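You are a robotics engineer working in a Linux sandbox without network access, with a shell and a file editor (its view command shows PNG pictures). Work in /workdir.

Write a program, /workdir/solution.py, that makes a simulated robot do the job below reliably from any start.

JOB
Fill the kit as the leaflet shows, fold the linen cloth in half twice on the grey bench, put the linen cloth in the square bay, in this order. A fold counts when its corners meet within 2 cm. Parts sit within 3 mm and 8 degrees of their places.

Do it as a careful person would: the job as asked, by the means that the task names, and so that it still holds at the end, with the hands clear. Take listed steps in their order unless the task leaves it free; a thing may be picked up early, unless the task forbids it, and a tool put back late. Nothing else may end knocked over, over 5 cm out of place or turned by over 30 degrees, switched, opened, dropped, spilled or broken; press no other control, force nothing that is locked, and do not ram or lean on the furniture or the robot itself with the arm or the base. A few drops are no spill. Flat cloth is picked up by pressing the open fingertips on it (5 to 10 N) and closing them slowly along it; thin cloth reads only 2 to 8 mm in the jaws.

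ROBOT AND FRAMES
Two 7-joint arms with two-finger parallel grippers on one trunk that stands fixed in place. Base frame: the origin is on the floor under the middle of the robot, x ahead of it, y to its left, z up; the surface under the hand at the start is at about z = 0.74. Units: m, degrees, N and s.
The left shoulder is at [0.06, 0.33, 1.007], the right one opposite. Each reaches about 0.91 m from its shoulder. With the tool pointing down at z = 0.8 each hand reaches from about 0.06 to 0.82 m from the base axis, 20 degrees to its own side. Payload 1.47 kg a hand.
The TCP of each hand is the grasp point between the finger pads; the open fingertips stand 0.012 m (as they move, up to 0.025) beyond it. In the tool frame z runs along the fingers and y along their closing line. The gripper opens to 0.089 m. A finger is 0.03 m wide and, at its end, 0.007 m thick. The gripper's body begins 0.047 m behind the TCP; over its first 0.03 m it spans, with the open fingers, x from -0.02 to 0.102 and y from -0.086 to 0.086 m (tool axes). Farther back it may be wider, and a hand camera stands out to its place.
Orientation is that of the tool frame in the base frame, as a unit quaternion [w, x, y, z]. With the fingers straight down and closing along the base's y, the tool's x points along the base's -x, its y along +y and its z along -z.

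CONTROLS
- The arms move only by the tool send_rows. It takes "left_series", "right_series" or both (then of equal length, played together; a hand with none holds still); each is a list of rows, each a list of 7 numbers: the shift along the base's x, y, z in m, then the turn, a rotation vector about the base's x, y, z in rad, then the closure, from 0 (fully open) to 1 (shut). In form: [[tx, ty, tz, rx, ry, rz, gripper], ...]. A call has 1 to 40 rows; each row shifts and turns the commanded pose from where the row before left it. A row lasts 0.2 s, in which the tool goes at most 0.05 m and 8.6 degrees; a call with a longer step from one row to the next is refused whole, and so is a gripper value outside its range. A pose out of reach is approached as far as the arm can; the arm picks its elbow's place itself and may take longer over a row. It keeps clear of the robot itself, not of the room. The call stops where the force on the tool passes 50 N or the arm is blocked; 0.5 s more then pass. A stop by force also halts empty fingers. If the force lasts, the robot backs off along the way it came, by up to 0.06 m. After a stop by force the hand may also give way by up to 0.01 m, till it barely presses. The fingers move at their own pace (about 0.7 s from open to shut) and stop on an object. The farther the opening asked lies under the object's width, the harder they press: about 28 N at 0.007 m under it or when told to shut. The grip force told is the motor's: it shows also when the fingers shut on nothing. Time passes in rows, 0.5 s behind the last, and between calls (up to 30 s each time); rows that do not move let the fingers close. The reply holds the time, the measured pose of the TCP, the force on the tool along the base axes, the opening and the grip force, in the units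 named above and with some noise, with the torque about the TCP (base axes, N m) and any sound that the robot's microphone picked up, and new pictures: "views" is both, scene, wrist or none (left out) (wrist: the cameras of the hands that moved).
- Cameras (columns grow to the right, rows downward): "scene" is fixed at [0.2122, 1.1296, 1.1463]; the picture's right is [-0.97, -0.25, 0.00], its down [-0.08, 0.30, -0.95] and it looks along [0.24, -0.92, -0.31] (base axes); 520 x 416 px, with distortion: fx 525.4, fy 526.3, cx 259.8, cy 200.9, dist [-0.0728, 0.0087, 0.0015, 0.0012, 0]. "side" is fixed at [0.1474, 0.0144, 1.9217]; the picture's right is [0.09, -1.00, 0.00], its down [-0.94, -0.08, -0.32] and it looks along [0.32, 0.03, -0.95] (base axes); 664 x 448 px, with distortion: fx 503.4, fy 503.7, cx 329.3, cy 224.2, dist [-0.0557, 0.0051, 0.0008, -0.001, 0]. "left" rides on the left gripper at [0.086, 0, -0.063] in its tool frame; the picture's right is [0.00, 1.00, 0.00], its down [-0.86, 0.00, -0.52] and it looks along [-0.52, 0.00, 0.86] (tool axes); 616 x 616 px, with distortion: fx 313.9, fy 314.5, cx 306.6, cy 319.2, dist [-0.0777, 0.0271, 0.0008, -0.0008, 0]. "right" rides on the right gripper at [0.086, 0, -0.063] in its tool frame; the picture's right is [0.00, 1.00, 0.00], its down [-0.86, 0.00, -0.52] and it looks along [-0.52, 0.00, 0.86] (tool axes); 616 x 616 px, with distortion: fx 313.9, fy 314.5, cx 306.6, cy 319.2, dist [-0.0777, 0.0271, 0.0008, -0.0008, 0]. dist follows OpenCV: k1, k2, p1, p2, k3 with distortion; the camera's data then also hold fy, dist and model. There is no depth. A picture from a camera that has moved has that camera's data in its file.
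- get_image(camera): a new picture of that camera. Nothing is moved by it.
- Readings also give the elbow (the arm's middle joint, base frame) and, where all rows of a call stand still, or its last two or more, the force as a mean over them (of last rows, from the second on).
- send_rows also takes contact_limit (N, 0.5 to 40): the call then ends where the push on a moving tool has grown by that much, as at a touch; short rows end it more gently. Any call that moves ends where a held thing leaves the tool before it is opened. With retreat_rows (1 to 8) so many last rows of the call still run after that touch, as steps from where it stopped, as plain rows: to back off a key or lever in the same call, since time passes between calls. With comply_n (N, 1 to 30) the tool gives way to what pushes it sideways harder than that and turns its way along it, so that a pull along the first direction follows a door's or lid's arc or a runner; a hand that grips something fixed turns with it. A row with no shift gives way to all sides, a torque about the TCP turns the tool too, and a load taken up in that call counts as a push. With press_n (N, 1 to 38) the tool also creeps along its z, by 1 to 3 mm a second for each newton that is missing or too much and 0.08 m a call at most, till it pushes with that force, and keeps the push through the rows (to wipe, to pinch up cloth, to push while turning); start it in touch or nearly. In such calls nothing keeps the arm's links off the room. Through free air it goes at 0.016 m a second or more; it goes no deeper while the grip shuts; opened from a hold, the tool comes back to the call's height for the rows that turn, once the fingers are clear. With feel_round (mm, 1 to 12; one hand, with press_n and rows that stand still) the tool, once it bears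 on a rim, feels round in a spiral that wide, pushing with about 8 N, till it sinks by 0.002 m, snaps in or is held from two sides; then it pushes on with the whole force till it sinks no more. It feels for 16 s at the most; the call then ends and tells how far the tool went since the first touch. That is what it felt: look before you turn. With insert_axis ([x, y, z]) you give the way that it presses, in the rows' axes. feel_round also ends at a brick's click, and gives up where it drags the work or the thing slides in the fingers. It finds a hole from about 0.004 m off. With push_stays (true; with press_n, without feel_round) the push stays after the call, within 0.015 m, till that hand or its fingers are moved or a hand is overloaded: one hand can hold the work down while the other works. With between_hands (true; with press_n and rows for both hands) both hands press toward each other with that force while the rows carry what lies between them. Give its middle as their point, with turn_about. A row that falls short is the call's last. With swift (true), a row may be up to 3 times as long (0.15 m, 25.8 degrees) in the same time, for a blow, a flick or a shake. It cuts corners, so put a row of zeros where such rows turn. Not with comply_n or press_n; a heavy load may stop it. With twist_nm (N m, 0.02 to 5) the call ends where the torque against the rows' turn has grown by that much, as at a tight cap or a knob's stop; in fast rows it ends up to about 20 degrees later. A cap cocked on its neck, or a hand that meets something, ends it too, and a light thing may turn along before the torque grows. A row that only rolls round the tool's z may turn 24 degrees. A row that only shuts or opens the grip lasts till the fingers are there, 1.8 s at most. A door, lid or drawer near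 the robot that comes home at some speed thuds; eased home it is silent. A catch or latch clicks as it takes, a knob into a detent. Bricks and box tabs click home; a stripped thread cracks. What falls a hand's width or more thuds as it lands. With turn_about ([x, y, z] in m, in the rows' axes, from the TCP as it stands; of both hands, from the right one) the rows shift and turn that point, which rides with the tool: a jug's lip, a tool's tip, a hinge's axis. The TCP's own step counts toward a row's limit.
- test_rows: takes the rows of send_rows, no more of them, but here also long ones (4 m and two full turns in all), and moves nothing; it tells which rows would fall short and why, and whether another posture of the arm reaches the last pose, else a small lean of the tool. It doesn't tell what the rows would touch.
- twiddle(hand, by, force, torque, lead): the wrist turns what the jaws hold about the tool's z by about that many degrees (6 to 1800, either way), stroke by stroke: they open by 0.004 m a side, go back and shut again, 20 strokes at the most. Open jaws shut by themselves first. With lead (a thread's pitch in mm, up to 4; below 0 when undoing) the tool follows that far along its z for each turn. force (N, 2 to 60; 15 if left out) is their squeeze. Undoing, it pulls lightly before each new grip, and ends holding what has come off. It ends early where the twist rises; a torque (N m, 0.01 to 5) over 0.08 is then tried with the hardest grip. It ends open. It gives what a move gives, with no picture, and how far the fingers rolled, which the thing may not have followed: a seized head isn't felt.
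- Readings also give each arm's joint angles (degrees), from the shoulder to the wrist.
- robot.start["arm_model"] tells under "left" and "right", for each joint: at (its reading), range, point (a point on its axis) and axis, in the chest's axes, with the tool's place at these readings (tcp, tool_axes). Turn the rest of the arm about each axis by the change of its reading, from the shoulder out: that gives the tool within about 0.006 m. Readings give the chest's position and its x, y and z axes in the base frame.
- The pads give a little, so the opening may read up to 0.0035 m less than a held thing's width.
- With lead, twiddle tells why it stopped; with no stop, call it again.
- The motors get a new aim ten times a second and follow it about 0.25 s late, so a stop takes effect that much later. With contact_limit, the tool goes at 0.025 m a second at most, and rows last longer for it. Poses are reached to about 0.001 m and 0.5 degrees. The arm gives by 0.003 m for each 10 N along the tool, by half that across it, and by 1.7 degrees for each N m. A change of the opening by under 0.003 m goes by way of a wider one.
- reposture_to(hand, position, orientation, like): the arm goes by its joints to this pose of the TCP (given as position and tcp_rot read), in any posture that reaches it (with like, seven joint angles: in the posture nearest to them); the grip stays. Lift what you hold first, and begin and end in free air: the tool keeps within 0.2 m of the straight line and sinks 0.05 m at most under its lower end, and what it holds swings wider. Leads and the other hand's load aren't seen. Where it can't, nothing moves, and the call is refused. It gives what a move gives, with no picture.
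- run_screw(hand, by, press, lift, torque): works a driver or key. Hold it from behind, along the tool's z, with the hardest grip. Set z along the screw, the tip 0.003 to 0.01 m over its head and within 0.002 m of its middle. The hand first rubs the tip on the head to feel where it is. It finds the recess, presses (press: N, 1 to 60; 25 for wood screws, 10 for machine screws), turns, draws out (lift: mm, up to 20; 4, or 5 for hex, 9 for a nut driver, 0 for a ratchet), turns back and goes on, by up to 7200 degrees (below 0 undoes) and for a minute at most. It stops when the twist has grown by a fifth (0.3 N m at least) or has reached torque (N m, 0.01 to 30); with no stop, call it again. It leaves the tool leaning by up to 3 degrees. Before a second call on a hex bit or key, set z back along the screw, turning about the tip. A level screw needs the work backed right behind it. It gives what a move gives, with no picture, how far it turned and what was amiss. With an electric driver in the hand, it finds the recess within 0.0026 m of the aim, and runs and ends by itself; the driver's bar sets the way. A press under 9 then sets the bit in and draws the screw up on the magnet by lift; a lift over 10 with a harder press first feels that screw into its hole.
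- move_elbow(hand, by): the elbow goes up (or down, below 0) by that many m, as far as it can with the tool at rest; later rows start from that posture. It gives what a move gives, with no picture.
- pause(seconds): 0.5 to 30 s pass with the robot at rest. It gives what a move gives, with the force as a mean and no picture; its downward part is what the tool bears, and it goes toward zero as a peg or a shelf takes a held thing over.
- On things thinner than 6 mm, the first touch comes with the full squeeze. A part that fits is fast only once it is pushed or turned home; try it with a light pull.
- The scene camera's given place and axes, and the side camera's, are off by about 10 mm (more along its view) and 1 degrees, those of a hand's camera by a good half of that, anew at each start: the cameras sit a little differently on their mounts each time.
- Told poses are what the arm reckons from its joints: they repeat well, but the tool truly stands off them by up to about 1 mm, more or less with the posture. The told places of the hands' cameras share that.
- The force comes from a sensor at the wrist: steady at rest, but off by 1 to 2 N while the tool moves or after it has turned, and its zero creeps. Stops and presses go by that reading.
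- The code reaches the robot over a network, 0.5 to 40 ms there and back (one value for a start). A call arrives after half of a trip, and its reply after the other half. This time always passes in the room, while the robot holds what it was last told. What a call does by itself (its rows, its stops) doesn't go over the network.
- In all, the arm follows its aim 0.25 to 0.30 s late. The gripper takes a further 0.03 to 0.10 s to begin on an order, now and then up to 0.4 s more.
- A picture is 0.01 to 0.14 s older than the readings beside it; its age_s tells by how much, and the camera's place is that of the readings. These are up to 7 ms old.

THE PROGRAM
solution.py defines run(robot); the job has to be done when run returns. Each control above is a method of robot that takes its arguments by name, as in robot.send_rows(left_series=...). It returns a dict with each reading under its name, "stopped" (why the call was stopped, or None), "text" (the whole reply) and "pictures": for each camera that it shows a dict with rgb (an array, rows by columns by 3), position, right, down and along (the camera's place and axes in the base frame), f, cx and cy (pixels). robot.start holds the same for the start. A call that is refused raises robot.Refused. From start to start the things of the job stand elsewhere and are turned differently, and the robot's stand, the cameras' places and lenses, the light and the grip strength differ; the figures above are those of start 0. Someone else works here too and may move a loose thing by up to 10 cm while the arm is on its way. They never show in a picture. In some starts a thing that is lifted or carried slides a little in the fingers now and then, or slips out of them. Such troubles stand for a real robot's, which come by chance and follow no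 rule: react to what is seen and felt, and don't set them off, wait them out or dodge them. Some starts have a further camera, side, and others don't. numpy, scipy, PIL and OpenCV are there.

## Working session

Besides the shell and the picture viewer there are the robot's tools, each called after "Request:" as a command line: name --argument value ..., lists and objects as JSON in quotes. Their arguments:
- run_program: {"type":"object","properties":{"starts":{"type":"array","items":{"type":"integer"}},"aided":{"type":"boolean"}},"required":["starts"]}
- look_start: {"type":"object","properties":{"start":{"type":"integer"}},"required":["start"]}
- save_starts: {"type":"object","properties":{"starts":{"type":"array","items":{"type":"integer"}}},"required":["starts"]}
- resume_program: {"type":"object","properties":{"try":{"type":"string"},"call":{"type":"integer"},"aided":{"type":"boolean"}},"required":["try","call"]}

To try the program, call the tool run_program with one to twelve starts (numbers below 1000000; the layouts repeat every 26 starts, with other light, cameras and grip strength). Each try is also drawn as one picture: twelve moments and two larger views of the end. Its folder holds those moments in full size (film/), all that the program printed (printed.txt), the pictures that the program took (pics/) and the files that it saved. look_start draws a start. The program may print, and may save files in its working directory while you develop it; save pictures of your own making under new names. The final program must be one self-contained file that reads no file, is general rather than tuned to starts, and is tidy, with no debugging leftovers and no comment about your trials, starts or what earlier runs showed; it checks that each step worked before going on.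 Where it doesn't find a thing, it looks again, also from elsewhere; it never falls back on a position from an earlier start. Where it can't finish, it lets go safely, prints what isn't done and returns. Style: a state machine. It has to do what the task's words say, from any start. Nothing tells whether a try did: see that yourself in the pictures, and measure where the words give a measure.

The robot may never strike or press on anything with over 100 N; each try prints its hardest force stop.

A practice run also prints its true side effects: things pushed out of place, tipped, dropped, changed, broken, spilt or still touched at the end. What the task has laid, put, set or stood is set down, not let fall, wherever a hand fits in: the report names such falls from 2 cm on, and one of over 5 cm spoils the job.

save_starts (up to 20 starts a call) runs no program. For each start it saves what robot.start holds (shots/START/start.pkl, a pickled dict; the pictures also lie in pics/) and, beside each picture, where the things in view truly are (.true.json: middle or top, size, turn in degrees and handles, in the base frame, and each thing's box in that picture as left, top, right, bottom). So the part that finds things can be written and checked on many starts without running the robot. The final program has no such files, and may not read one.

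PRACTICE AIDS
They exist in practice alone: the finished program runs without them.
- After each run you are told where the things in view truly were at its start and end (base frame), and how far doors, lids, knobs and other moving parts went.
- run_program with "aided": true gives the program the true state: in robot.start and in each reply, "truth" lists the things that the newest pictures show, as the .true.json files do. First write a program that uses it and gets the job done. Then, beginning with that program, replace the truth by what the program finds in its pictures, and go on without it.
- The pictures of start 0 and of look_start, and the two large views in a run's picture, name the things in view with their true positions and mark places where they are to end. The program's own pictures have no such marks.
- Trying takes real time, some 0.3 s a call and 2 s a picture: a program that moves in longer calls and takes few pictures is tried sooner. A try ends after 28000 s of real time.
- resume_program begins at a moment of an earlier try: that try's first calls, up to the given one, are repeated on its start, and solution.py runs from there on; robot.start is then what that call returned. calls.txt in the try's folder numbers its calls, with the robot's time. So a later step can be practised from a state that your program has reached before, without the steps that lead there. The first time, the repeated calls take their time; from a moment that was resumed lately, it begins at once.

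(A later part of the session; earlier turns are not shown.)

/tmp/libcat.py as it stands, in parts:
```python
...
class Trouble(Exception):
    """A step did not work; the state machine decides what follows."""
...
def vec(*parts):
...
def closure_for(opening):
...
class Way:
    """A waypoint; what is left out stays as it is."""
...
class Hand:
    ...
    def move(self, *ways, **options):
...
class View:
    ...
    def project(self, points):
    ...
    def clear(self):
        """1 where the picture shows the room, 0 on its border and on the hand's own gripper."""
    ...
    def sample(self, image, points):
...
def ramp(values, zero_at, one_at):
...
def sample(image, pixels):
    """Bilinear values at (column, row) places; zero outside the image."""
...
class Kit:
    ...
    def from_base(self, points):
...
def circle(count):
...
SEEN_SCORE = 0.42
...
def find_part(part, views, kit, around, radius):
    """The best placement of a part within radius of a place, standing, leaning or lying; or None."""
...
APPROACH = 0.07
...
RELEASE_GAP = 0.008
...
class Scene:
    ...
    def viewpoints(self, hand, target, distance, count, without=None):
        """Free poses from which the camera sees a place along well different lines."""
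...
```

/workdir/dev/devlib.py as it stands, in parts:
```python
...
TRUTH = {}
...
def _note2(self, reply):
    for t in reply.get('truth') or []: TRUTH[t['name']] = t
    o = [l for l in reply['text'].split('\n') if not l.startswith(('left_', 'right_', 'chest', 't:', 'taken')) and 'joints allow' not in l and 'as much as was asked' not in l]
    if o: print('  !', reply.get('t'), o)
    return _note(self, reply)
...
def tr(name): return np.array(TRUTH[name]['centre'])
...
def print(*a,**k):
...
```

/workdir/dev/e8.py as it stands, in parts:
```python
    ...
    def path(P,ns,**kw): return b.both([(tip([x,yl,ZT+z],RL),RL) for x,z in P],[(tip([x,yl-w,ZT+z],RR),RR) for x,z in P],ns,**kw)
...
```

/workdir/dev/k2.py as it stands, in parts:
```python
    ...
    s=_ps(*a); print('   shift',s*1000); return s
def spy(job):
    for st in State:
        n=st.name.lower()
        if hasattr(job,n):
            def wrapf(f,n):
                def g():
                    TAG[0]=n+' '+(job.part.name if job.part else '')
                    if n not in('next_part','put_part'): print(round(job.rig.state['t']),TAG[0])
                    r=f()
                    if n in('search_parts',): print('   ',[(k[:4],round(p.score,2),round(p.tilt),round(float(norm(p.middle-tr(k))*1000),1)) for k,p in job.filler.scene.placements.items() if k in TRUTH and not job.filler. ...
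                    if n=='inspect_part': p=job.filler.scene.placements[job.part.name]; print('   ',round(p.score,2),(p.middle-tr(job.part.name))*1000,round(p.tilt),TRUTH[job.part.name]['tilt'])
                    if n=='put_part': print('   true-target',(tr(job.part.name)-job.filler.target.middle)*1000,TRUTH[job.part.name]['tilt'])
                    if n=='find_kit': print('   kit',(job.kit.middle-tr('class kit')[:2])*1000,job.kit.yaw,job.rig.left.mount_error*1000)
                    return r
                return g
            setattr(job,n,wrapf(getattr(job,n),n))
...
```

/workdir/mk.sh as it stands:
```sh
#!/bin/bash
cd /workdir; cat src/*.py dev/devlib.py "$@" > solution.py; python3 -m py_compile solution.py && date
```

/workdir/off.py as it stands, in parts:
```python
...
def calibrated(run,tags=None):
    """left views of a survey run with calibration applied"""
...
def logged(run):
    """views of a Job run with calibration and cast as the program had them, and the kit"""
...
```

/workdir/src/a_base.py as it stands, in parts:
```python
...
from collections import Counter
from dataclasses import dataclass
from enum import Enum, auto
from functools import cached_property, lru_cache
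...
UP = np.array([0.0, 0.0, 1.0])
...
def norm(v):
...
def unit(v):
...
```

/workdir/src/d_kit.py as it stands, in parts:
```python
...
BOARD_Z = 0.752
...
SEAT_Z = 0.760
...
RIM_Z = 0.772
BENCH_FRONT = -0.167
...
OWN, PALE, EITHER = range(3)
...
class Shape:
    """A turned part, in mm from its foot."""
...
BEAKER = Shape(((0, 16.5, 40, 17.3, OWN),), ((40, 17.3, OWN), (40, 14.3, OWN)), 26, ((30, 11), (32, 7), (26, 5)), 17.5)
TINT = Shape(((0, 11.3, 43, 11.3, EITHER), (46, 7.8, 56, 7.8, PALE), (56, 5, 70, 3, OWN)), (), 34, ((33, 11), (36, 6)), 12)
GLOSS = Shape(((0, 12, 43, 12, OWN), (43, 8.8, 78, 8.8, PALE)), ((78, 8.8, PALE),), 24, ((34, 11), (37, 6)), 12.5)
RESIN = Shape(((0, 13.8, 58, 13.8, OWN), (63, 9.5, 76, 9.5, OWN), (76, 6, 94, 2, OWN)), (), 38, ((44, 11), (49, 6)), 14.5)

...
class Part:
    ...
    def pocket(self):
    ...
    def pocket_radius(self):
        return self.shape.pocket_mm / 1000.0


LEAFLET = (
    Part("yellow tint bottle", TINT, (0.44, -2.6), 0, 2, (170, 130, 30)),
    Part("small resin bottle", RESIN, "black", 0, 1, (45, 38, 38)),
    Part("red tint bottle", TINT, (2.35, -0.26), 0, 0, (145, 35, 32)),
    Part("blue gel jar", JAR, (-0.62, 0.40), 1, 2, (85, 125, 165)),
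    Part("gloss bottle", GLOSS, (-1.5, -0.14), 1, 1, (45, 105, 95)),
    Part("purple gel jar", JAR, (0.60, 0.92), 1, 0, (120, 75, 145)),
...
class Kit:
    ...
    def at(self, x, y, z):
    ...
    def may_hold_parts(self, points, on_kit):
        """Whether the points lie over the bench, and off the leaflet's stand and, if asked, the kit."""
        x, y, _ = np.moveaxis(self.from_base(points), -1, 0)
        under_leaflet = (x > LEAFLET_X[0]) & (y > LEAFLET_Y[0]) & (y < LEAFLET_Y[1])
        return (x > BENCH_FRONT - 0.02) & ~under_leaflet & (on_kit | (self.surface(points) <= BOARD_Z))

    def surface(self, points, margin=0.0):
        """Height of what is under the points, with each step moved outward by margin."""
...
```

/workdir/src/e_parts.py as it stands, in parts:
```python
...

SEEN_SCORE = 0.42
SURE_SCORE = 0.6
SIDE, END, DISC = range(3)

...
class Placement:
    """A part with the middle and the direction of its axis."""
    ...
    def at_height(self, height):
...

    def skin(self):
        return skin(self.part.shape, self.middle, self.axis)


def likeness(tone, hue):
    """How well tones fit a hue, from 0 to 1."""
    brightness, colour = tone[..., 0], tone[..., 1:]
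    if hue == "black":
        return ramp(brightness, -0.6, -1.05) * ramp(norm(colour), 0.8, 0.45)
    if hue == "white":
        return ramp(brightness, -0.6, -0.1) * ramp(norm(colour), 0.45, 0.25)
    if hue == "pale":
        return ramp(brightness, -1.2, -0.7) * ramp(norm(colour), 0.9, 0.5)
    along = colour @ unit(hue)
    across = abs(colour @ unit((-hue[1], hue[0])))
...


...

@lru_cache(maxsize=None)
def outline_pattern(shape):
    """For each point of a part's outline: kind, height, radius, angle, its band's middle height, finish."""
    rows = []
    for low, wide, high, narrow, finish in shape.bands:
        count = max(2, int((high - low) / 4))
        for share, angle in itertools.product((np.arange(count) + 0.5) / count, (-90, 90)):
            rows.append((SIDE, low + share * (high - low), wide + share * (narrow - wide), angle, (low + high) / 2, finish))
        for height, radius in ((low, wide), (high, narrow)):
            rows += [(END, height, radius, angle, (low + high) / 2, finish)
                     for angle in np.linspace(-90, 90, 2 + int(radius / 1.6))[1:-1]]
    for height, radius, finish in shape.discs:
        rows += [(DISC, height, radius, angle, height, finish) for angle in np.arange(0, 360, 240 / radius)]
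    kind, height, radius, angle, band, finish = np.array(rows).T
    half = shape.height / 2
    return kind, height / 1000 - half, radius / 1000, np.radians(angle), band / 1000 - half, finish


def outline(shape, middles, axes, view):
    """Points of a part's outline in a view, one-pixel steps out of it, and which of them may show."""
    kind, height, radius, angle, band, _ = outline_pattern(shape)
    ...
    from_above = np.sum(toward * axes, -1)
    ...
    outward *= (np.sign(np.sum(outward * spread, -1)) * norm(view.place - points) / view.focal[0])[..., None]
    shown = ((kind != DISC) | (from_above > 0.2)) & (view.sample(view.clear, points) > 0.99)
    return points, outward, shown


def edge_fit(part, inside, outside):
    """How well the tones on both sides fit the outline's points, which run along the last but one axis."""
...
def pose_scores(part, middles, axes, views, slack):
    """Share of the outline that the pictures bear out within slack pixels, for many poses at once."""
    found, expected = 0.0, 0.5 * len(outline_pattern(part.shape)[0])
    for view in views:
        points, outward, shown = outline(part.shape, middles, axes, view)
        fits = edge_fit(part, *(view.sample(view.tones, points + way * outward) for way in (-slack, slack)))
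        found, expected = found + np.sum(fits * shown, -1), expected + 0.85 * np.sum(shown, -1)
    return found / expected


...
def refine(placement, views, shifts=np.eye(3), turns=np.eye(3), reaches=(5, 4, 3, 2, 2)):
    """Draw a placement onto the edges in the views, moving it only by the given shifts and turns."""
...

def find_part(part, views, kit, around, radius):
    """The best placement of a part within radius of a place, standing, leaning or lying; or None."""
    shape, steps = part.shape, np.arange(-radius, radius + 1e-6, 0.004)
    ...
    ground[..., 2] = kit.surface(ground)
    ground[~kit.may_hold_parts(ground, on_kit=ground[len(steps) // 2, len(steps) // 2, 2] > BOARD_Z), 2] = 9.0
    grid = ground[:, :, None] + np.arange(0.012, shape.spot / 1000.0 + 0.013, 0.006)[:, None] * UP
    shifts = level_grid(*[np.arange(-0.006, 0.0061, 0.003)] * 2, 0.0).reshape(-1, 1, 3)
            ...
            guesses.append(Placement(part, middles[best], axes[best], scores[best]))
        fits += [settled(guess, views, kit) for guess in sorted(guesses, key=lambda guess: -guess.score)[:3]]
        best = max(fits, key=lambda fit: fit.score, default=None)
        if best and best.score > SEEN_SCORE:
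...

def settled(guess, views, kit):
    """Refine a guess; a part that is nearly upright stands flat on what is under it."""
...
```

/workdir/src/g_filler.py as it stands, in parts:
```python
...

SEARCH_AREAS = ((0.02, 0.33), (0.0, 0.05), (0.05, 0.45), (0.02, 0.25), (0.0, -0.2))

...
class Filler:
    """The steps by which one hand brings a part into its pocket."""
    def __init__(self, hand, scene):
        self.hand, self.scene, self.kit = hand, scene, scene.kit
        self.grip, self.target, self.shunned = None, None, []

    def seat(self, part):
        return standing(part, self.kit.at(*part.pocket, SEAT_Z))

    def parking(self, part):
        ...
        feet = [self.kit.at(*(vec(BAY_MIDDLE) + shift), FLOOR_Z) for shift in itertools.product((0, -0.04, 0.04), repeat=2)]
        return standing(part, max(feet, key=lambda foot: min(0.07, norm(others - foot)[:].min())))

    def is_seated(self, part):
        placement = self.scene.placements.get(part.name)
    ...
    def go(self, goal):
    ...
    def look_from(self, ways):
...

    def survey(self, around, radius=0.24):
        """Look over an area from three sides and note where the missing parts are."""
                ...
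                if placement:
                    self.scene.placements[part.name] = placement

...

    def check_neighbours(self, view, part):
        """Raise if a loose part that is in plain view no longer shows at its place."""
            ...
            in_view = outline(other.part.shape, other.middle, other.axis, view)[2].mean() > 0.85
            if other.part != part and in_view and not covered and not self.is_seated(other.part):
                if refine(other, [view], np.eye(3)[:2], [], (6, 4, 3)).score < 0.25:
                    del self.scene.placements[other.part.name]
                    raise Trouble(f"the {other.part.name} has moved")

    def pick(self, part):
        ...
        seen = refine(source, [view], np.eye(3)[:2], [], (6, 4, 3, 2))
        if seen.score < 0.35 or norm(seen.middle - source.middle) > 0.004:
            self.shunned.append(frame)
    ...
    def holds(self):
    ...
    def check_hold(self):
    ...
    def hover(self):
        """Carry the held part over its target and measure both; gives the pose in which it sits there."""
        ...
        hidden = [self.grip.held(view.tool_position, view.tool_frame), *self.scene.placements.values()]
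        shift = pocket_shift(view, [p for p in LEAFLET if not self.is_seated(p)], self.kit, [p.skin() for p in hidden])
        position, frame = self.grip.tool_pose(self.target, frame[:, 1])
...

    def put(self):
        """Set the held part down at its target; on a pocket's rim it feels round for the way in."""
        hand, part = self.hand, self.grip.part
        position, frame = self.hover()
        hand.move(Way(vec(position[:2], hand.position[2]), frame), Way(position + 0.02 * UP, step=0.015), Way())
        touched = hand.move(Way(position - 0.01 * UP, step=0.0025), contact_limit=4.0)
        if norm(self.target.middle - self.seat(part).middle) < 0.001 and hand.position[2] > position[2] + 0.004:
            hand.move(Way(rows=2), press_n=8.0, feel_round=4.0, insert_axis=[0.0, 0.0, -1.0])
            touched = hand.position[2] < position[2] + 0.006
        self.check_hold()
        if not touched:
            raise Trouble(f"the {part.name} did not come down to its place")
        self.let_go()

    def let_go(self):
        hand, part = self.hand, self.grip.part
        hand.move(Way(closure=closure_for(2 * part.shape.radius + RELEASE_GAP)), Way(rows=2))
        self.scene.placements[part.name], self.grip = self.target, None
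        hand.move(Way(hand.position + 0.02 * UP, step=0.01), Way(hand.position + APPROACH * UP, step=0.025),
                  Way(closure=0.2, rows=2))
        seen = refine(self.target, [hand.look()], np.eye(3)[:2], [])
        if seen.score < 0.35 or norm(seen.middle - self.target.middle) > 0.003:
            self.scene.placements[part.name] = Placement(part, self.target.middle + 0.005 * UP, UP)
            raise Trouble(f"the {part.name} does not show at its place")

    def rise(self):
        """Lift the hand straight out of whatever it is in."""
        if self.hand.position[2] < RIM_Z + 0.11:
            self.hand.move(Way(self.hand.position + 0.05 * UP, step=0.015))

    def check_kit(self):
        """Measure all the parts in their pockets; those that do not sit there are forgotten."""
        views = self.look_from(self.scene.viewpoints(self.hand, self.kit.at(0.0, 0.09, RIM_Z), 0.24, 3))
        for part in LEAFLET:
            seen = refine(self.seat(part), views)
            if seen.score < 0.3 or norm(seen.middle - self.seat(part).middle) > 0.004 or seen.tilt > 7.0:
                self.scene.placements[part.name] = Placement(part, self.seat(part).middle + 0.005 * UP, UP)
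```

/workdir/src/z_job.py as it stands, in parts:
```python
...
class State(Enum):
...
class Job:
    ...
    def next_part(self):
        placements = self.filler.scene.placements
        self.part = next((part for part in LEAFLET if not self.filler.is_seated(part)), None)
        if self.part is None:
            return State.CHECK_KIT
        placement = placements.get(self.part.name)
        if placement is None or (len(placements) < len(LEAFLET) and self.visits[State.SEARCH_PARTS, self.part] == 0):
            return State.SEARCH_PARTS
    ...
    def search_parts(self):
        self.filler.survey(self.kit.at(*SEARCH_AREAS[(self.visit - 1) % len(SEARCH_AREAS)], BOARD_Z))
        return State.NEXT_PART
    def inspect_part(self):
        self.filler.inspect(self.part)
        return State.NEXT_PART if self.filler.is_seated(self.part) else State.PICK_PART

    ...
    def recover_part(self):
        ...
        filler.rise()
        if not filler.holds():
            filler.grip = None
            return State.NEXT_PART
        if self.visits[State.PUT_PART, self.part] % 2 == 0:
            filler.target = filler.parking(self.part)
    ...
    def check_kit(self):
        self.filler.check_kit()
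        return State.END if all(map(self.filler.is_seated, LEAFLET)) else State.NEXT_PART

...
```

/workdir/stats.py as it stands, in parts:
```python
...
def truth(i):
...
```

View /workdir/v/a.png

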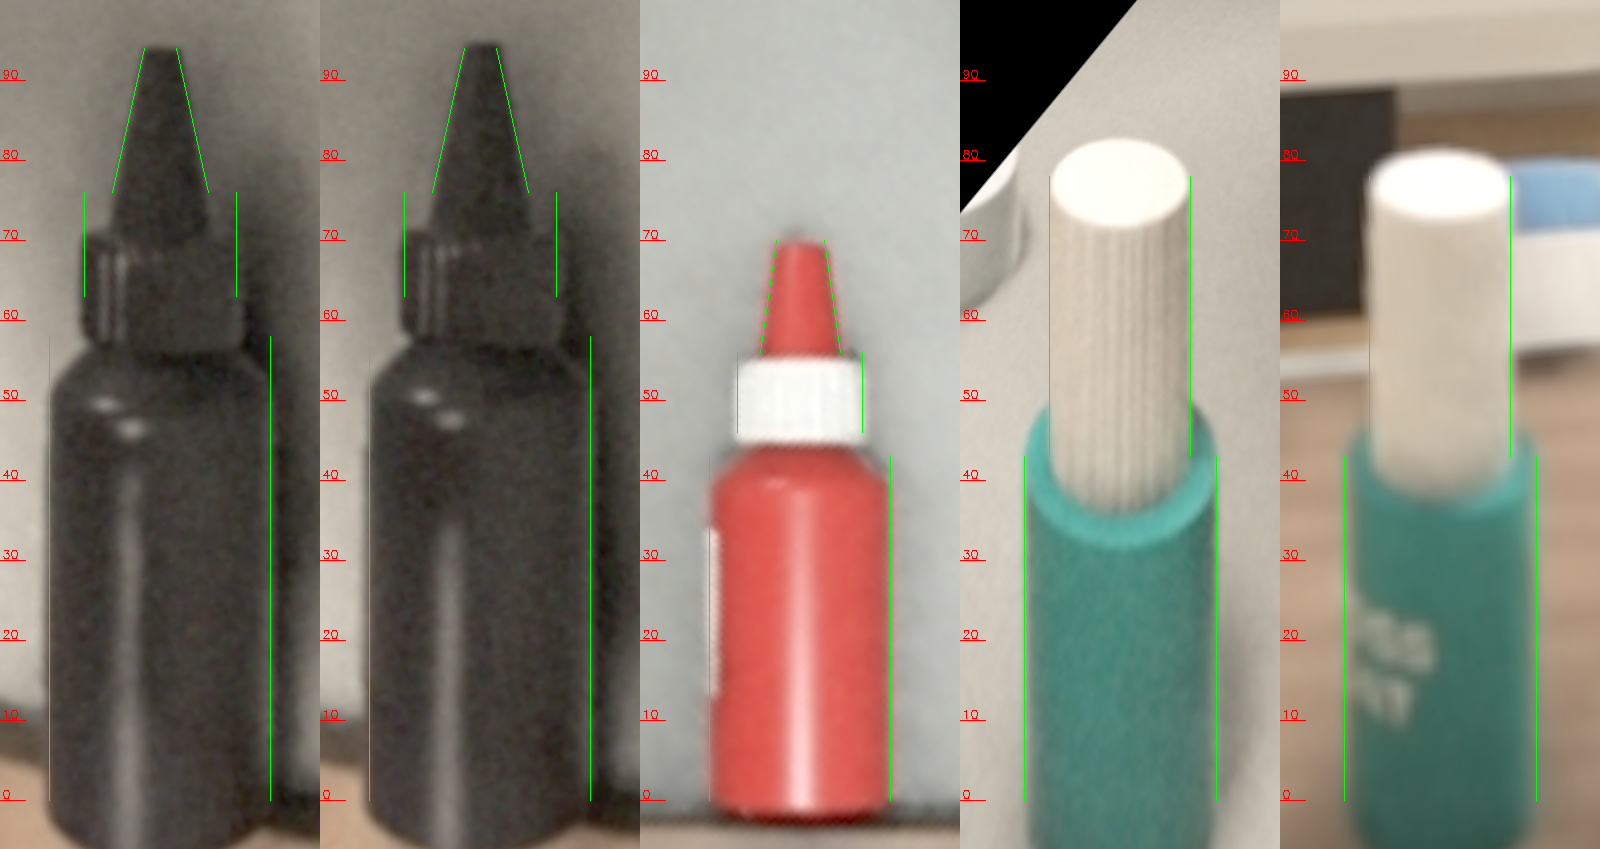

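```bash
cd /workdir; python3 - <<'E'
p='src/d_kit.py'; s=open(p).read()
s=s.replace("TINT = Shape(((0, 11.3, 43, 11.3, EITHER), (46, 7.8, 56, 7.8, PALE), (56, 5, 70, 3, OWN)), (), 34, ((33, 11), (36, 6)), 12)",
"TINT = Shape(((0, 11.3, 40, 11.3, EITHER), (45, 8, 55, 8, PALE), (55, 5, 70, 2.8, OWN)), (), 32, ((31, 11), (34, 6)), 12)")
s=s.replace("RESIN = Shape(((0, 13.8, 58, 13.8, OWN), (63, 9.5, 76, 9.5, OWN), (76, 6, 94, 2, OWN)), (), 38, ((44, 11), (49, 6)), 14.5)",
"RESIN = Shape(((0, 13.8, 52, 13.8, OWN), (57, 10, 70, 10, OWN), (70, 6.5, 94, 2, OWN)), (), 36, ((41, 11), (45, 6)), 14.5)")
s=s.replace('''        return self.shape.pocket_mm / 1000.0
''','''        return self.shape.pocket_mm / 1000.0

    @property
    def sunk(self):
        """The part as much as shows of it in its pocket."""
        lowest = (1000.0 * (RIM_Z - SEAT_Z), *self.shape.bands[0][1:])
        return replace(self, shape=replace(self.shape, bands=(lowest, *self.shape.bands[1:])))
''')
open(p,'w').write(s)
p='src/a_base.py'; s=open(p).read()
s=s.replace("import dataclass\n","import dataclass, replace\n"); open(p,'w').write(s)
p='src/e_parts.py'; s=open(p).read()
s=s.replace('''def outline(shape, middles, axes, view):''','''@lru_cache(maxsize=None)
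def edge_table(shape):
    """Which points of the outline are edges, for sines of the viewing elevation from -1 to 1."""
    kind, height, radius, angle, band, finish = (column[:, None] for column in outline_pattern(shape))
    rings = np.vstack([np.linspace((low, wide, (low + high) / 2, look), (high, narrow, (low + high) / 2, look), 30)
                       for low, wide, high, narrow, look in shape.bands])
    ring_height, ring_band = rings[:, [0, 2]].T / 1000.0 - shape.height / 2
    ring_radius, table = rings[:, 1] / 1000.0, []
    for up in np.linspace(-1.0, 1.0, 41):
        toward = np.where(kind == END, -np.sign(height - band) * np.sign(up), 1.0) * np.cos(angle) * radius
        along = ((height - ring_height) * np.sqrt(1.0 - up * up) - toward * up) / (ring_radius * abs(up) + 0.001)
        inside = (np.hypot(radius * np.sin(angle) / ring_radius, along) < 0.97) & (abs(ring_band - band) > 1e-6)
        covered = inside & ((rings[:, 3] == finish) | ((ring_band - band) * up > 0.0))
        table.append(np.where(kind[:, 0] == DISC, up > 0.2, ~covered.any(1)))
    return np.array(table)


def outline(shape, middles, axes, view):''')
s=s.replace('''    shown = ((kind != DISC) | (from_above > 0.2)) & (view.sample(view.clear, points) > 0.99)
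''','''    shown = edge_table(shape)[np.round(20 * from_above[..., 0] + 20).astype(int)] & (view.sample(view.clear, points) > 0.99)
''')
s=s.replace('''        fits = edge_fit(part, *(view.sample(view.tones, points + way * outward) for way in (-slack, slack)))
''','''        margin = unit(outward) * np.maximum(slack * norm(outward), 0.0008 * slack)[..., None]
        fits = edge_fit(part, view.sample(view.tones, points - margin), view.sample(view.tones, points + margin))
''')
open(p,'w').write(s)
E
cat > dev/t_col.py <<'E'
from off import *
import collections
D=collections.defaultdict(list); S=collections.defaultdict(list)
for run in sorted(glob.glob('runs/020_*')):
    V,kit=logged(run[5:])
    for v in V:
        if v.tag.startswith('find'): continue
        for p in LEAFLET:
            t=v.truth.get(p.name)
            if not t or t['tilt']>3: continue
            c=np.array(t['centre']); seated=norm(c-kit.at(*p.pocket,SEAT_Z+p.shape.height/2))<0.004
            if not seated and c[2]-p.shape.height/2>0.755: continue
            q=p.sunk if seated else p
            pts,out,sh=outline(q.shape,c,UP,v)
            if sh.sum()<0.6*len(sh) or norm(v.place-c)>0.45: continue
            pl=refine(Placement(q,c,UP),[v],np.eye(3)[:2],[])
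            near=norm(v.place-c)<0.24
            S[p.name,seated,near].append((pl.score,norm(pl.middle-c)*1000))
            pts,out,sh=outline(q.shape,pl.middle,UP,v); fin=outline_pattern(q.shape)[5]
            D[p.name,seated].append(v.sample(v.tones,pts-unit(out)*0.0015)[sh&(fin!=PALE)])
np.set_printoptions(precision=2)
for k in sorted(S): a=np.array(S[k]); print(k,len(a),np.percentile(a[:,0],[2,20,50]),np.percentile(a[:,1],[50,90]))
for k in sorted(D):
    if k[0][:4] in('smal','glos','ring'): a=np.vstack(D[k]); print(k,np.percentile(a,[10,30,50,70,90],axis=0).T.tolist().__repr__()[:0],*np.percentile(a,[10,30,50,70,90],axis=0).T)
E
./py dev/t_col.py
```

```text
('beige gel jar', np.False_, np.False_) 129 [0.36 0.56 0.59] [1.06 2.06]
('beige gel jar', np.False_, np.True_) 9 [0.53 0.59 0.6 ] [0.63 1.9 ]
('blue gel jar', np.False_, np.False_) 61 [0.37 0.58 0.6 ] [1.14 1.89]
('blue gel jar', np.False_, np.True_) 2 [0.58 0.59 0.6 ] [0.44 0.45]
('blue gel jar', np.True_, np.False_) 8 [0.53 0.58 0.6 ] [0.34 0.59]
('blue gel jar', np.True_, np.True_) 9 [0.55 0.55 0.56] [0.45 0.67]
('gloss bottle', np.False_, np.False_) 100 [0.31 0.39 0.43] [1.33 2.12]
('gloss bottle', np.False_, np.True_) 22 [0.43 0.46 0.52] [1.13 1.82]
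('gloss bottle', np.True_, np.False_) 10 [0.41 0.46 0.47] [0.96 1.2 ]
('gloss bottle', np.True_, np.True_) 6 [0.41 0.42 0.43] [0.9  1.23]
('green gel jar', np.False_, np.False_) 105 [0.39 0.55 0.6 ] [0.92 1.45]
('green gel jar', np.False_, np.True_) 3 [0.48 0.52 0.59] [0.47 0.49]
('mixing beaker', np.False_, np.False_) 110 [0.62 0.71 0.73] [1.13 1.82]
('mixing beaker', np.False_, np.True_) 5 [0.68 0.69 0.71] [0.94 1.45]
('pink gel jar', np.False_, np.False_) 91 [0.45 0.51 0.56] [1.1  1.96]
('pink gel jar', np.False_, np.True_) 3 [0.59 0.59 0.6 ] [1.32 1.49]
('purple gel jar', np.False_, np.False_) 125 [0.28 0.5  0.59] [1.17 1.81]
('purple gel jar', np.False_, np.True_) 15 [0.39 0.48 0.56] [0.82 1.56]
('red tint bottle', np.False_, np.False_) 81 [0.51 0.56 0.6 ] [1.41 2.17]
('red tint bottle', np.False_, np.True_) 14 [0.55 0.58 0.6 ] [0.73 1.99]
('red tint bottle', np.True_, np.False_) 10 [0.5  0.51 0.6 ] [1.   1.42]
('red tint bottle', np.True_, np.True_) 10 [0.48 0.5  0.53] [1.04 1.42]
('ring mould', np.False_, np.False_) 126 [0.41 0.54 0.6 ] [1.2  1.79]
('ring mould', np.False_, np.True_) 6 [0.5  0.54 0.59] [1.1  1.73]
('small resin bottle', np.False_, np.False_) 16 [0.37 0.4  0.5 ] [1.94 3.2 ]
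('small resin bottle', np.False_, np.True_) 8 [0.41 0.43 0.46] [1.19 1.64]
('small resin bottle', np.True_, np.False_) 27 [0.12 0.2  0.24] [1.15 2.14]
('small resin bottle', np.True_, np.True_) 2 [0.33 0.34 0.35] [1.23 1.29]
('yellow tint bottle', np.False_, np.False_) 16 [0.44 0.56 0.61] [1.31 2.06]
('yellow tint bottle', np.False_, np.True_) 12 [0.52 0.55 0.58] [0.88 1.33]
('yellow tint bottle', np.True_, np.False_) 59 [0.38 0.48 0.53] [1.3  2.01]
('yellow tint bottle', np.True_, np.True_) 40 [0.44 0.53 0.57] [1.23 1.78]
('gloss bottle', np.False_)  [-1.09 -0.84 -0.67 -0.48 -0.27] [-1.08 -0.79 -0.63 -0.47 -0.25] [-0.4  -0.34 -0.29 -0.21 -0.16]
('gloss bottle', np.True_)  [-1.15 -0.81 -0.69 -0.54 -0.25] [-1.2  -0.89 -0.68 -0.4  -0.16] [-0.52 -0.44 -0.35 -0.28 -0.16]
('ring mould', np.False_)  [-0.2   0.14  0.28  0.4   0.54] [-0.01  0.02  0.03  0.05  0.1 ] [-0.18 -0.1  -0.09 -0.08 -0.05]
('small resin bottle', np.False_)  [-1.71 -1.52 -1.38 -1.25 -1.08] [0.05 0.18 0.27 0.37 0.44] [-0.48 -0.4  -0.33 -0.24 -0.14]
('small resin bottle', np.True_)  [-1.56 -1.35 -1.19 -1.03 -0.8 ] [0.2  0.3  0.36 0.4  0.45] [-0.76 -0.65 -0.54 -0.44 -0.29]
```

```bash
cd /workdir; python3 - <<'E'
p='src/e_parts.py'; s=open(p).read()
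s=s.replace('''return ramp(brightness, -0.6, -1.05) * ramp(norm(colour), 0.8, 0.45)''','''return ramp(brightness, -0.6, -1.05) * ramp(norm(colour - (0.2, -0.3)), 0.75, 0.45)''')
s=s.replace('''found, expected = 0.0, 0.5 * len(outline_pattern(part.shape)[0])''','''found, expected = 0.0, 0.25 * edge_table(part.shape).sum(1).mean()''')
s=s.replace("expected + 0.85 * np.sum(shown, -1)","expected + np.sum(shown, -1)")
open(p,'w').write(s)
p='src/d_kit.py'; s=open(p).read()
s=s.replace("GLOSS, (-1.5, -0.14)","GLOSS, (-0.8, -0.28)"); open(p,'w').write(s)
E
./py dev/t_col.py | head -31; cat dev/t_parts.py
```

```text
('beige gel jar', np.False_, np.False_) 129 [0.44 0.68 0.71] [1.06 2.06]
('beige gel jar', np.False_, np.True_) 9 [0.69 0.72 0.73] [0.63 1.9 ]
('blue gel jar', np.False_, np.False_) 61 [0.45 0.7  0.72] [1.14 1.89]
('blue gel jar', np.False_, np.True_) 2 [0.7  0.71 0.73] [0.44 0.45]
('blue gel jar', np.True_, np.False_) 8 [0.64 0.7  0.73] [0.34 0.59]
('blue gel jar', np.True_, np.True_) 9 [0.67 0.67 0.69] [0.45 0.67]
('gloss bottle', np.False_, np.False_) 100 [0.48 0.58 0.63] [1.31 2.02]
('gloss bottle', np.False_, np.True_) 22 [0.57 0.62 0.67] [1.1  1.76]
('gloss bottle', np.True_, np.False_) 10 [0.53 0.57 0.6 ] [0.9  1.02]
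('gloss bottle', np.True_, np.True_) 6 [0.49 0.5  0.53] [0.85 1.21]
('green gel jar', np.False_, np.False_) 105 [0.5  0.66 0.72] [0.92 1.45]
('green gel jar', np.False_, np.True_) 3 [0.58 0.63 0.72] [0.47 0.49]
('mixing beaker', np.False_, np.False_) 110 [0.78 0.82 0.84] [1.13 1.82]
('mixing beaker', np.False_, np.True_) 5 [0.79 0.81 0.82] [0.94 1.45]
('pink gel jar', np.False_, np.False_) 91 [0.55 0.62 0.68] [1.1  1.96]
('pink gel jar', np.False_, np.True_) 3 [0.71 0.71 0.72] [1.32 1.49]
('purple gel jar', np.False_, np.False_) 125 [0.34 0.6  0.71] [1.17 1.81]
('purple gel jar', np.False_, np.True_) 15 [0.5  0.57 0.69] [0.82 1.56]
('red tint bottle', np.False_, np.False_) 81 [0.59 0.64 0.67] [1.41 2.17]
('red tint bottle', np.False_, np.True_) 14 [0.63 0.66 0.69] [0.73 1.99]
('red tint bottle', np.True_, np.False_) 10 [0.57 0.59 0.67] [1.   1.42]
('red tint bottle', np.True_, np.True_) 10 [0.54 0.57 0.6 ] [1.04 1.42]
('ring mould', np.False_, np.False_) 126 [0.53 0.63 0.7 ] [1.2  1.79]
('ring mould', np.False_, np.True_) 6 [0.66 0.67 0.69] [1.1  1.73]
('small resin bottle', np.False_, np.False_) 16 [0.69 0.7  0.76] [2.   3.14]
('small resin bottle', np.False_, np.True_) 8 [0.68 0.69 0.7 ] [1.18 1.53]
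('small resin bottle', np.True_, np.False_) 27 [0.48 0.6  0.67] [1.21 1.77]
('small resin bottle', np.True_, np.True_) 2 [0.67 0.68 0.7 ] [1.34 1.45]
('yellow tint bottle', np.False_, np.False_) 16 [0.49 0.63 0.68] [1.31 2.06]
('yellow tint bottle', np.False_, np.True_) 12 [0.58 0.62 0.65] [0.88 1.33]
('yellow tint bottle', np.True_, np.False_) 59 [0.44 0.56 0.6 ] [1.3  2.01]
import sys,time; sys.path.insert(0,'/workdir')
from off import *
runs=sys.argv[1:] or [r[5:] for r in sorted(glob.glob('runs/017_start*'))+sorted(glob.glob('runs/016_start*'))]
for r in runs:
    V,kit,T=calibrated(r,['parts']); t0=time.time(); o=[]; pls=[]
    if len(V)>3: V=[V[0],V[1],V[4]]
    for p in LEAFLET:
        f=find_part(p,V,kit,kit.at(0.02,0.33,0),0.24); pls.append(f); t=T[p.name]
        if f is None: o.append(p.name[:4]+' NONE'); continue
        e=(f.middle-t['centre'])*1000; bad=norm(e)>3.5 or abs(f.tilt-t['tilt'])>5
        o.append(f"{p.name[:4]} {f.score:.2f}"+(f" BAD{e.round()} tilt {f.tilt:.0f}/{t['tilt']}" if bad else f"/{norm(e):.1f}"))
    print(r,' '.join(o),round(time.time()-t0,1))
    save('p_'+r,[draw(v,pls) for v in V])
```

```bash
cd /workdir; cat > dev/t_parts.py <<'E'
import sys,time; sys.path.insert(0,'/workdir')
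from off import *
import libcat
from multiprocessing import Pool
def sets():
    for r in sorted(glob.glob('runs/01[67]_start*')): yield r[5:],None
    for r in sorted(glob.glob('runs/020_start*')): yield r[5:],0
def work(a):
    cv2.setNumThreads(1)
    r,k=a
    if k is None:
        V,kit,T=calibrated(r,['parts'])
        if len(V)>3: V=[V[0],V[1],V[4]]
    else:
        V,kit=logged(r); V=[v for v in V if v.tag.startswith('search')][3*k:3*k+3]; T=V[-1].all
    t0=time.time(); o=[]; fp=[]; base=[v.clear.copy() for v in V]
    for p in LEAFLET:
        for v,b in zip(V,base): v.clear=b
        libcat.SEEN_SCORE=SEEN_SCORE
        f=find_part(p,V,kit,kit.at(0.02,0.33,0),0.24); t=T[p.name]
        if f is None: o.append(p.name[:4]+' NONE')
        else:
            e=(f.middle-t['centre'])*1000; bad=norm(e)>3.5 or abs(f.tilt-t['tilt'])>5
            o.append(f"{p.name[:4]} {f.score:.2f}"+(f" BAD{e.round()} tilt {f.tilt:.0f}/{t['tilt']}" if bad else ""))
        if 'fp' in sys.argv:
            for v,b in zip(V,base):
                v.clear=b.copy(); c=np.array(t['centre']); cv2.circle(v.clear,tuple(v.project(c).astype(int)),int(0.6*max(p.shape.height,0.05)*314/norm(v.place-c)),0,-1)
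            libcat.SEEN_SCORE=0.3
            f=find_part(p,V,kit,kit.at(0.02,0.33,0),0.24)
            if f:
                n=min(T,key=lambda n:norm(np.array(T[n].get('centre',[9,9,9]))-f.middle)); d=norm(np.array(T[n]['centre'])-f.middle)
                fp.append(f"{p.name[:4]} {f.score:.2f} t{f.tilt:.0f} "+(n[:4] if d<0.03 else str(kit.from_base(f.middle).round(2)[:2])))
    return f"{r} {' '.join(o)} {time.time()-t0:.0f}s"+('\n      FP '+'; '.join(fp) if fp else '')
with Pool(2) as pool:
    for l in pool.imap(work,list(sets())): print(l)
E
./py dev/t_parts.py fp
```

```text
016_start2 yell 0.62 smal 0.80 red  0.80 blue 0.81 glos 0.66 purp 0.73 gree 0.82 beig 0.79 pink 0.82 ring 0.81 mixi 0.92 13s
      FP smal 0.48 t90 [-0.18  0.24]; blue 0.49 t21 blue; beig 0.57 t89 yell; ring 0.44 t103 [0.19 0.08]
016_start22 yell 0.78 smal 0.88 red  0.75 blue 0.86 glos 0.67 purp 0.76 gree 0.81 beig 0.79 pink 0.79 ring 0.77 mixi 0.84 15s
      FP smal 0.47 t0 [-0.19  0.13]; beig 0.42 t0 [-0.17  0.27]; ring 0.53 t105 [0.19 0.29]
016_start5 yell 0.81 smal 0.86 red  0.77 blue 0.85 glos 0.67 purp 0.77 gree 0.78 beig 0.82 pink 0.74 ring 0.68 mixi 0.91 14s
      FP smal 0.34 t96 [0.19 0.54]; beig 0.63 t85 yell
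017_start1 yell 0.77 smal 0.84 red  0.82 blue 0.84 glos 0.69 purp 0.85 gree 0.78 beig 0.83 pink 0.82 ring 0.78 mixi 0.93 12s
      FP smal 0.48 t27 [-0.17  0.09]; red  0.33 t0 [0.13 0.41]; glos 0.38 t88 [0.26 0.58]; beig 0.66 t81 yell; ring 0.52 t107 [0.19 0.29]
017_start14 yell 0.77 smal 0.87 red  0.75 blue 0.83 glos 0.71 purp 0.85 gree 0.83 beig 0.84 pink 0.76 ring 0.82 mixi 0.80 14s
      FP smal 0.51 t0 [-0.19  0.11]; glos 0.50 t96 [0.28 0.49]; beig 0.59 t84 yell; ring 0.43 t103 [0.19 0.29]
017_start18 yell 0.67 smal 0.75 red  0.74 blue 0.84 glos 0.70 purp 0.82 gree 0.81 beig 0.75 pink 0.80 ring 0.68 mixi 0.84 13s
      FP smal 0.52 t26 [-0.17  0.17]; glos 0.41 t89 [0.26 0.58]; beig 0.53 t95 smal; ring 0.55 t107 [0.2  0.29]
017_start21 yell 0.74 smal 0.69 red  0.75 blue 0.79 glos 0.72 purp 0.84 gree 0.78 beig 0.84 pink 0.85 ring 0.85 mixi 0.80 12s
      FP yell 0.35 t90 [-0.16  0.27]; smal 0.41 t39 [-0.17  0.09]; glos 0.50 t92 [0.26 0.58]; beig 0.66 t83 yell; ring 0.52 t105 [0.19 0.29]
017_start24 yell 0.69 smal 0.79 red  0.77 blue 0.81 glos 0.73 purp 0.86 gree 0.72 beig 0.78 pink 0.84 ring 0.86 mixi 0.84 12s
      FP smal 0.53 t95 [-0.18  0.1 ]; glos 0.40 t100 [0.26 0.58]; beig 0.63 t87 yell; ring 0.53 t106 [0.2  0.29]
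017_start25 yell 0.67 smal 0.85 red  0.76 blue 0.87 glos 0.72 purp 0.80 gree 0.84 beig 0.70 pink 0.82 ring 0.79 mixi 0.76 12s
      FP smal 0.52 t90 [-0.18  0.09]; glos 0.45 t90 [0.26 0.58]; beig 0.54 t78 yell; ring 0.56 t102 [0.19 0.29]
020_start0 yell 0.80 smal 0.85 red  0.81 blue 0.85 glos 0.79 purp 0.83 gree 0.83 beig 0.87 pink 0.71 ring 0.75 mixi 0.91 12s
      FP yell 0.32 t93 [-0.15  0.31]; smal 0.36 t96 [0.19 0.54]; glos 0.49 t83 [0.29 0.48]; beig 0.61 t36 beig
020_start1 yell 0.77 smal 0.81 red  0.81 blue 0.85 glos 0.68 purp 0.83 gree 0.79 beig 0.83 pink 0.78 ring 0.77 mixi 0.94 13s
      FP smal 0.33 t103 [0.18 0.54]; glos 0.32 t100 [0.24 0.49]; beig 0.65 t93 yell; ring 0.32 t77 [-0.14  0.08]
020_start14 yell 0.77 smal 0.88 red  0.76 blue 0.74 glos 0.71 purp 0.82 gree 0.83 beig 0.48 BAD[-85. 222.  -6.] tilt 109/0 pink 0.76 ring 0.79 mixi 0.84 14s
      FP smal 0.35 t0 [-0.19  0.27]; beig 0.48 t109 [-0.18  0.51]; ring 0.47 t110 [-0.15  0.1 ]
020_start18 yell 0.67 smal 0.58 BAD[-277. -333.   33.] tilt 40/90 red  0.77 blue 0.82 glos 0.69 purp 0.75 gree 0.73 beig 0.81 pink 0.73 ring NONE mixi 0.92 13s
      FP smal 0.58 t40 [-0.17  0.11]; beig 0.47 t28 [-0.16  0.24]; ring 0.34 t105 [-0.11  0.41]
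020_start2 yell 0.64 smal 0.89 red  0.80 blue 0.86 glos 0.67 purp 0.65 gree 0.81 beig 0.77 pink 0.81 ring 0.79 mixi 0.91 13s
      FP smal 0.49 t91 [-0.19  0.1 ]; blue 0.53 t27 blue; beig 0.44 t106 [-0.19  0.41]; ring 0.31 t102 [-0.15  0.27]
020_start5 yell 0.77 smal 0.89 red  0.74 blue 0.81 glos 0.68 purp 0.75 gree 0.77 beig 0.56 BAD[194. -83.  11.] tilt 81/0 pink 0.74 ring 0.69 mixi 0.93 13s
      FP smal 0.31 t94 [0.19 0.54]; beig 0.56 t81 yell
```

```bash
cd /workdir; python3 - <<'E'
p='src/e_parts.py'; s=open(p).read()
s=s.replace("SEEN_SCORE = 0.42\nSURE_SCORE = 0.6\n","STILL_THERE_SCORE = 0.4\nSEEN_SCORE = 0.52\nSURE_SCORE = 0.65\n")
s=s.replace('''def find_part(part, views, kit, around, radius):
    """The best placement of a part within radius of a place, standing, leaning or lying; or None."""''','''def find_part(part, views, kit, around, radius, others):
    """The best placement of a part near a place and clear of the others: standing, leaning, lying, or None."""
    def possible(fit):
        return kit.may_hold_parts(fit.middle, on_kit) and all(
            norm(other.core()[:, None] - fit.core()).min() > 0.016 for other in others)
''')
s=s.replace('''    ground[~kit.may_hold_parts(ground, on_kit=ground[len(steps) // 2, len(steps) // 2, 2] > BOARD_Z), 2] = 9.0
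''','''    on_kit = kit.surface(around, 0.06) > BOARD_Z
    ground[~kit.may_hold_parts(ground, on_kit), 2] = 9.0
''')
s=s.replace('''        fits += [settled(guess, views, kit) for guess in sorted(guesses, key=lambda guess: -guess.score)[:3]]
''','''        guesses = sorted(filter(possible, guesses), key=lambda guess: -guess.score)[:3]
        fits += filter(possible, (settled(guess, views, kit) for guess in guesses))
''')
s=s.replace('''    def skin(self):
''','''    def core(self):
        return self.at_height(np.linspace(0.2, 0.8, 5)[:, None] * self.part.shape.height)

    def skin(self):
''')
open(p,'w').write(s)
p='src/d_kit.py'; s=open(p).read()
s=s.replace("(x > BENCH_FRONT - 0.02)","(x > BENCH_FRONT - 0.007)"); open(p,'w').write(s)

p='src/g_filler.py'; s=open(p).read()
s=s.replace("(0.02, 0.25), (0.0, -0.2))","(0.02, 0.25), (0.0, -0.05))").replace("((0.02, 0.33), (0.0, 0.05), (0.05, 0.45),","((0.02, 0.33), (0.07, 0.42), (-0.04, 0.36), (0.0, 0.1),")
s=s.replace('''        self.grip, self.target, self.shunned = None, None, []
''','''        self.grip, self.target, self.shunned = None, None, []
        self.seated, self.lost_at = set(), None
        self.areas = itertools.cycle(SEARCH_AREAS)
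''')
a=s.index("    def is_seated"); b=s.index("    def go(")
s=s[:a]+'''    def lose(self, part, place):
        self.scene.placements.pop(part, None)
        self.lost_at = place

'''+s[b:]
a=s.index("    def survey"); b=s.index("    def check_neighbours")
s=s[:a]+'''    def survey(self):
        """Look over an area from three sides and note where the missing parts are."""
        around = self.kit.at(*next(self.areas), BOARD_Z) if self.lost_at is None else vec(self.lost_at[:2], BOARD_Z)
        self.lost_at, known = None, self.scene.placements
        views = self.look_from(self.scene.viewpoints(self.hand, around, 0.33, 3))
        for least in (SURE_SCORE, SEEN_SCORE):
            for part in LEAFLET:
                placement = None if part in known else find_part(part, views, self.kit, around, 0.24, known.values())
                if placement and placement.score > least:
                    known[part] = placement

    def check_seat(self, part, views):
        """Measure a part that should sit in its pocket, and note whether it does."""
        seat = self.seat(part)
        freedom = (np.eye(3), np.eye(3)) if len(views) > 1 else (np.eye(3)[:2], [])
        seen = refine(replace(seat, part=part.sunk), views, *freedom)
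        self.seated.discard(part)
        if seen.score > STILL_THERE_SCORE and norm(seen.middle - seat.middle) < 0.004 and seen.tilt < 7.0:
            self.seated.add(part)
            self.scene.placements[part] = seat
        return part in self.seated

    def inspect(self, part):
        """Measure a part from close by; it is forgotten if it is no longer there."""
        known = self.scene.placements
        views = self.look_from(self.scene.viewpoints(self.hand, known[part].middle, 0.17, 2, part))
        place = known.pop(part).middle
        if not self.check_seat(part, views):
            placement = find_part(part, views, self.kit, place, 0.05, known.values())
            if placement is None:
                self.lose(part, place)
                raise Trouble(f"the {part.name} is not where it was")
            known[part] = placement

'''+s[b:]
s=s.replace("not self.is_seated(other.part):","other.part not in self.seated:")
s=s.replace('''.score < 0.25:
                    del self.scene.placements[other.part.name]
''','''.score < 0.7 * STILL_THERE_SCORE:
                    self.lose(other.part, other.middle)
''')
s=s.replace("placements[part.name]","placements[part]").replace("seen.score < 0.35 or norm(seen.middle - source.middle)","seen.score < STILL_THERE_SCORE or norm(seen.middle - source.middle)")
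s=s.replace("if not self.is_seated(p)]","if p not in self.seated]")
a=s.index("    def put(")
s=s[:a]+'''    def put(self):
        """Set the held part down at its target; on a pocket's rim it feels round for the way in."""
        def is_down():
            return hand.position[2] < position[2] + 0.005

        hand, part = self.hand, self.grip.part
        into_pocket = np.allclose(self.target.middle, self.seat(part).middle)
        position, frame = self.hover()
        hand.move(Way(vec(position[:2], hand.position[2]), frame), Way(position + 0.02 * UP, step=0.015), Way())
        touched = hand.move(Way(position - 0.01 * UP, step=0.0025), contact_limit=4.0)
        for feeling in ({}, {"feel_round": 4.0}):
            if into_pocket and not is_down():
                hand.move(Way(rows=6), press_n=8.0, insert_axis=[0.0, 0.0, -1.0], **feeling)
        self.check_hold()
        if not touched or (into_pocket and not is_down()):
            raise Trouble(f"the {part.name} did not come down to its place")
        self.let_go()
        if into_pocket and not self.check_seat(part, [hand.look()]):
            raise Trouble(f"the {part.name} does not show in its pocket")

    def let_go(self):
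        hand, part = self.hand, self.grip.part
        hand.move(Way(closure=closure_for(2 * part.shape.radius + RELEASE_GAP)), Way(rows=2))
        self.scene.placements[part], self.grip = self.target, None
        hand.move(Way(hand.position + 0.02 * UP, step=0.01), Way(hand.position + APPROACH * UP, step=0.025),
                  Way(closure=0.2, rows=2))

    def rise(self):
        """Lift the hand straight out of whatever it is in."""
        if self.hand.position[2] < RIM_Z + 0.11:
            self.hand.move(Way(self.hand.position + 0.05 * UP, step=0.015))

    def check_kit(self):
        views = self.look_from(self.scene.viewpoints(self.hand, self.kit.at(0.0, 0.09, RIM_Z), 0.24, 3))
        return all([self.check_seat(part, views) for part in LEAFLET])


'''
s=s.replace("norm(others - foot)[:].min()","norm(others - foot).min()")
open(p,'w').write(s)

p='src/z_job.py'; s=open(p).read()
s=s.replace("if not self.filler.is_seated(part)), None)","if part not in self.filler.seated), None)").replace("placements.get(self.part.name)","placements.get(self.part)")
s=s.replace("self.visits[State.SEARCH_PARTS, self.part] == 0","self.visits[State.SEARCH_PARTS, self.part] < 3")
s=s.replace("self.filler.survey(self.kit.at(*SEARCH_AREAS[(self.visit - 1) % len(SEARCH_AREAS)], BOARD_Z))","self.filler.survey()")
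s=s.replace("self.filler.is_seated(self.part)","self.part in self.filler.seated")
s=s.replace('''        if not filler.holds():
            filler.grip = None
            return State.NEXT_PART
''','''        if filler.grip and not filler.holds():
            filler.grip, filler.lost_at = None, filler.hand.position
        if not filler.grip:
            return State.NEXT_PART
''')
s=s.replace('''        self.filler.check_kit()
        return State.END if all(map(self.filler.is_seated, LEAFLET)) else State.NEXT_PART''','''        return State.END if self.filler.check_kit() else State.NEXT_PART''')
open(p,'w').write(s)
p='dev/k2.py'; s=open(p).read()
s=s.replace("[(k[:4],round(p.score,2),round(p.tilt),round(float(norm(p.middle-tr(k))*1000),1)) for k,p in job.filler.scene.placements.items() if k in TRUTH and not job.filler.is_seated(p.part)]","' '.join(f'{k.name[:4]} {p.score:.2f}/{p.tilt:.0f}/{norm(p.middle-tr(k.name))*1000:.0f}' for k,p in job.filler.scene.placements.items() if k.name in TRUTH and k not in job.filler.seated)")
s=s.replace("placements[job.part.name]","placements[job.part]")
s=s.replace("def spy(job):","""_cs=Filler.check_seat
def check_seat(self,part,views):
    r=_cs(self,part,views)
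    if len(views)!=2:
        seat=self.seat(part); seen=refine(replace(seat,part=part.sunk),views,*((np.eye(3), np.eye(3)) if len(views) > 1 else (np.eye(3)[:2], [])))
        print('   seat',part.name[:4],r,round(seen.score,2),(seen.middle-seat.middle)*1000,round(seen.tilt),'true',(tr(part.name)-seat.middle)*1000,TRUTH[part.name]['tilt'])
    return r
Filler.check_seat=check_seat
def spy(job):""").replace("""                    if n=='put_part': print('   true-target',(tr(job.part.name)-job.filler.target.middle)*1000,TRUTH[job.part.name]['tilt'])\n""","")
open(p,'w').write(s)
p='dev/devlib.py'; s=open(p).read()
s=s.replace("and 'as much as was asked' not in l]","and 'as much as was asked' not in l and 'stops so far' not in l and 'it sank and' not in l]"); open(p,'w').write(s)
E
./mk.sh dev/k2.py
```

```text
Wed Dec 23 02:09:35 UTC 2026
```

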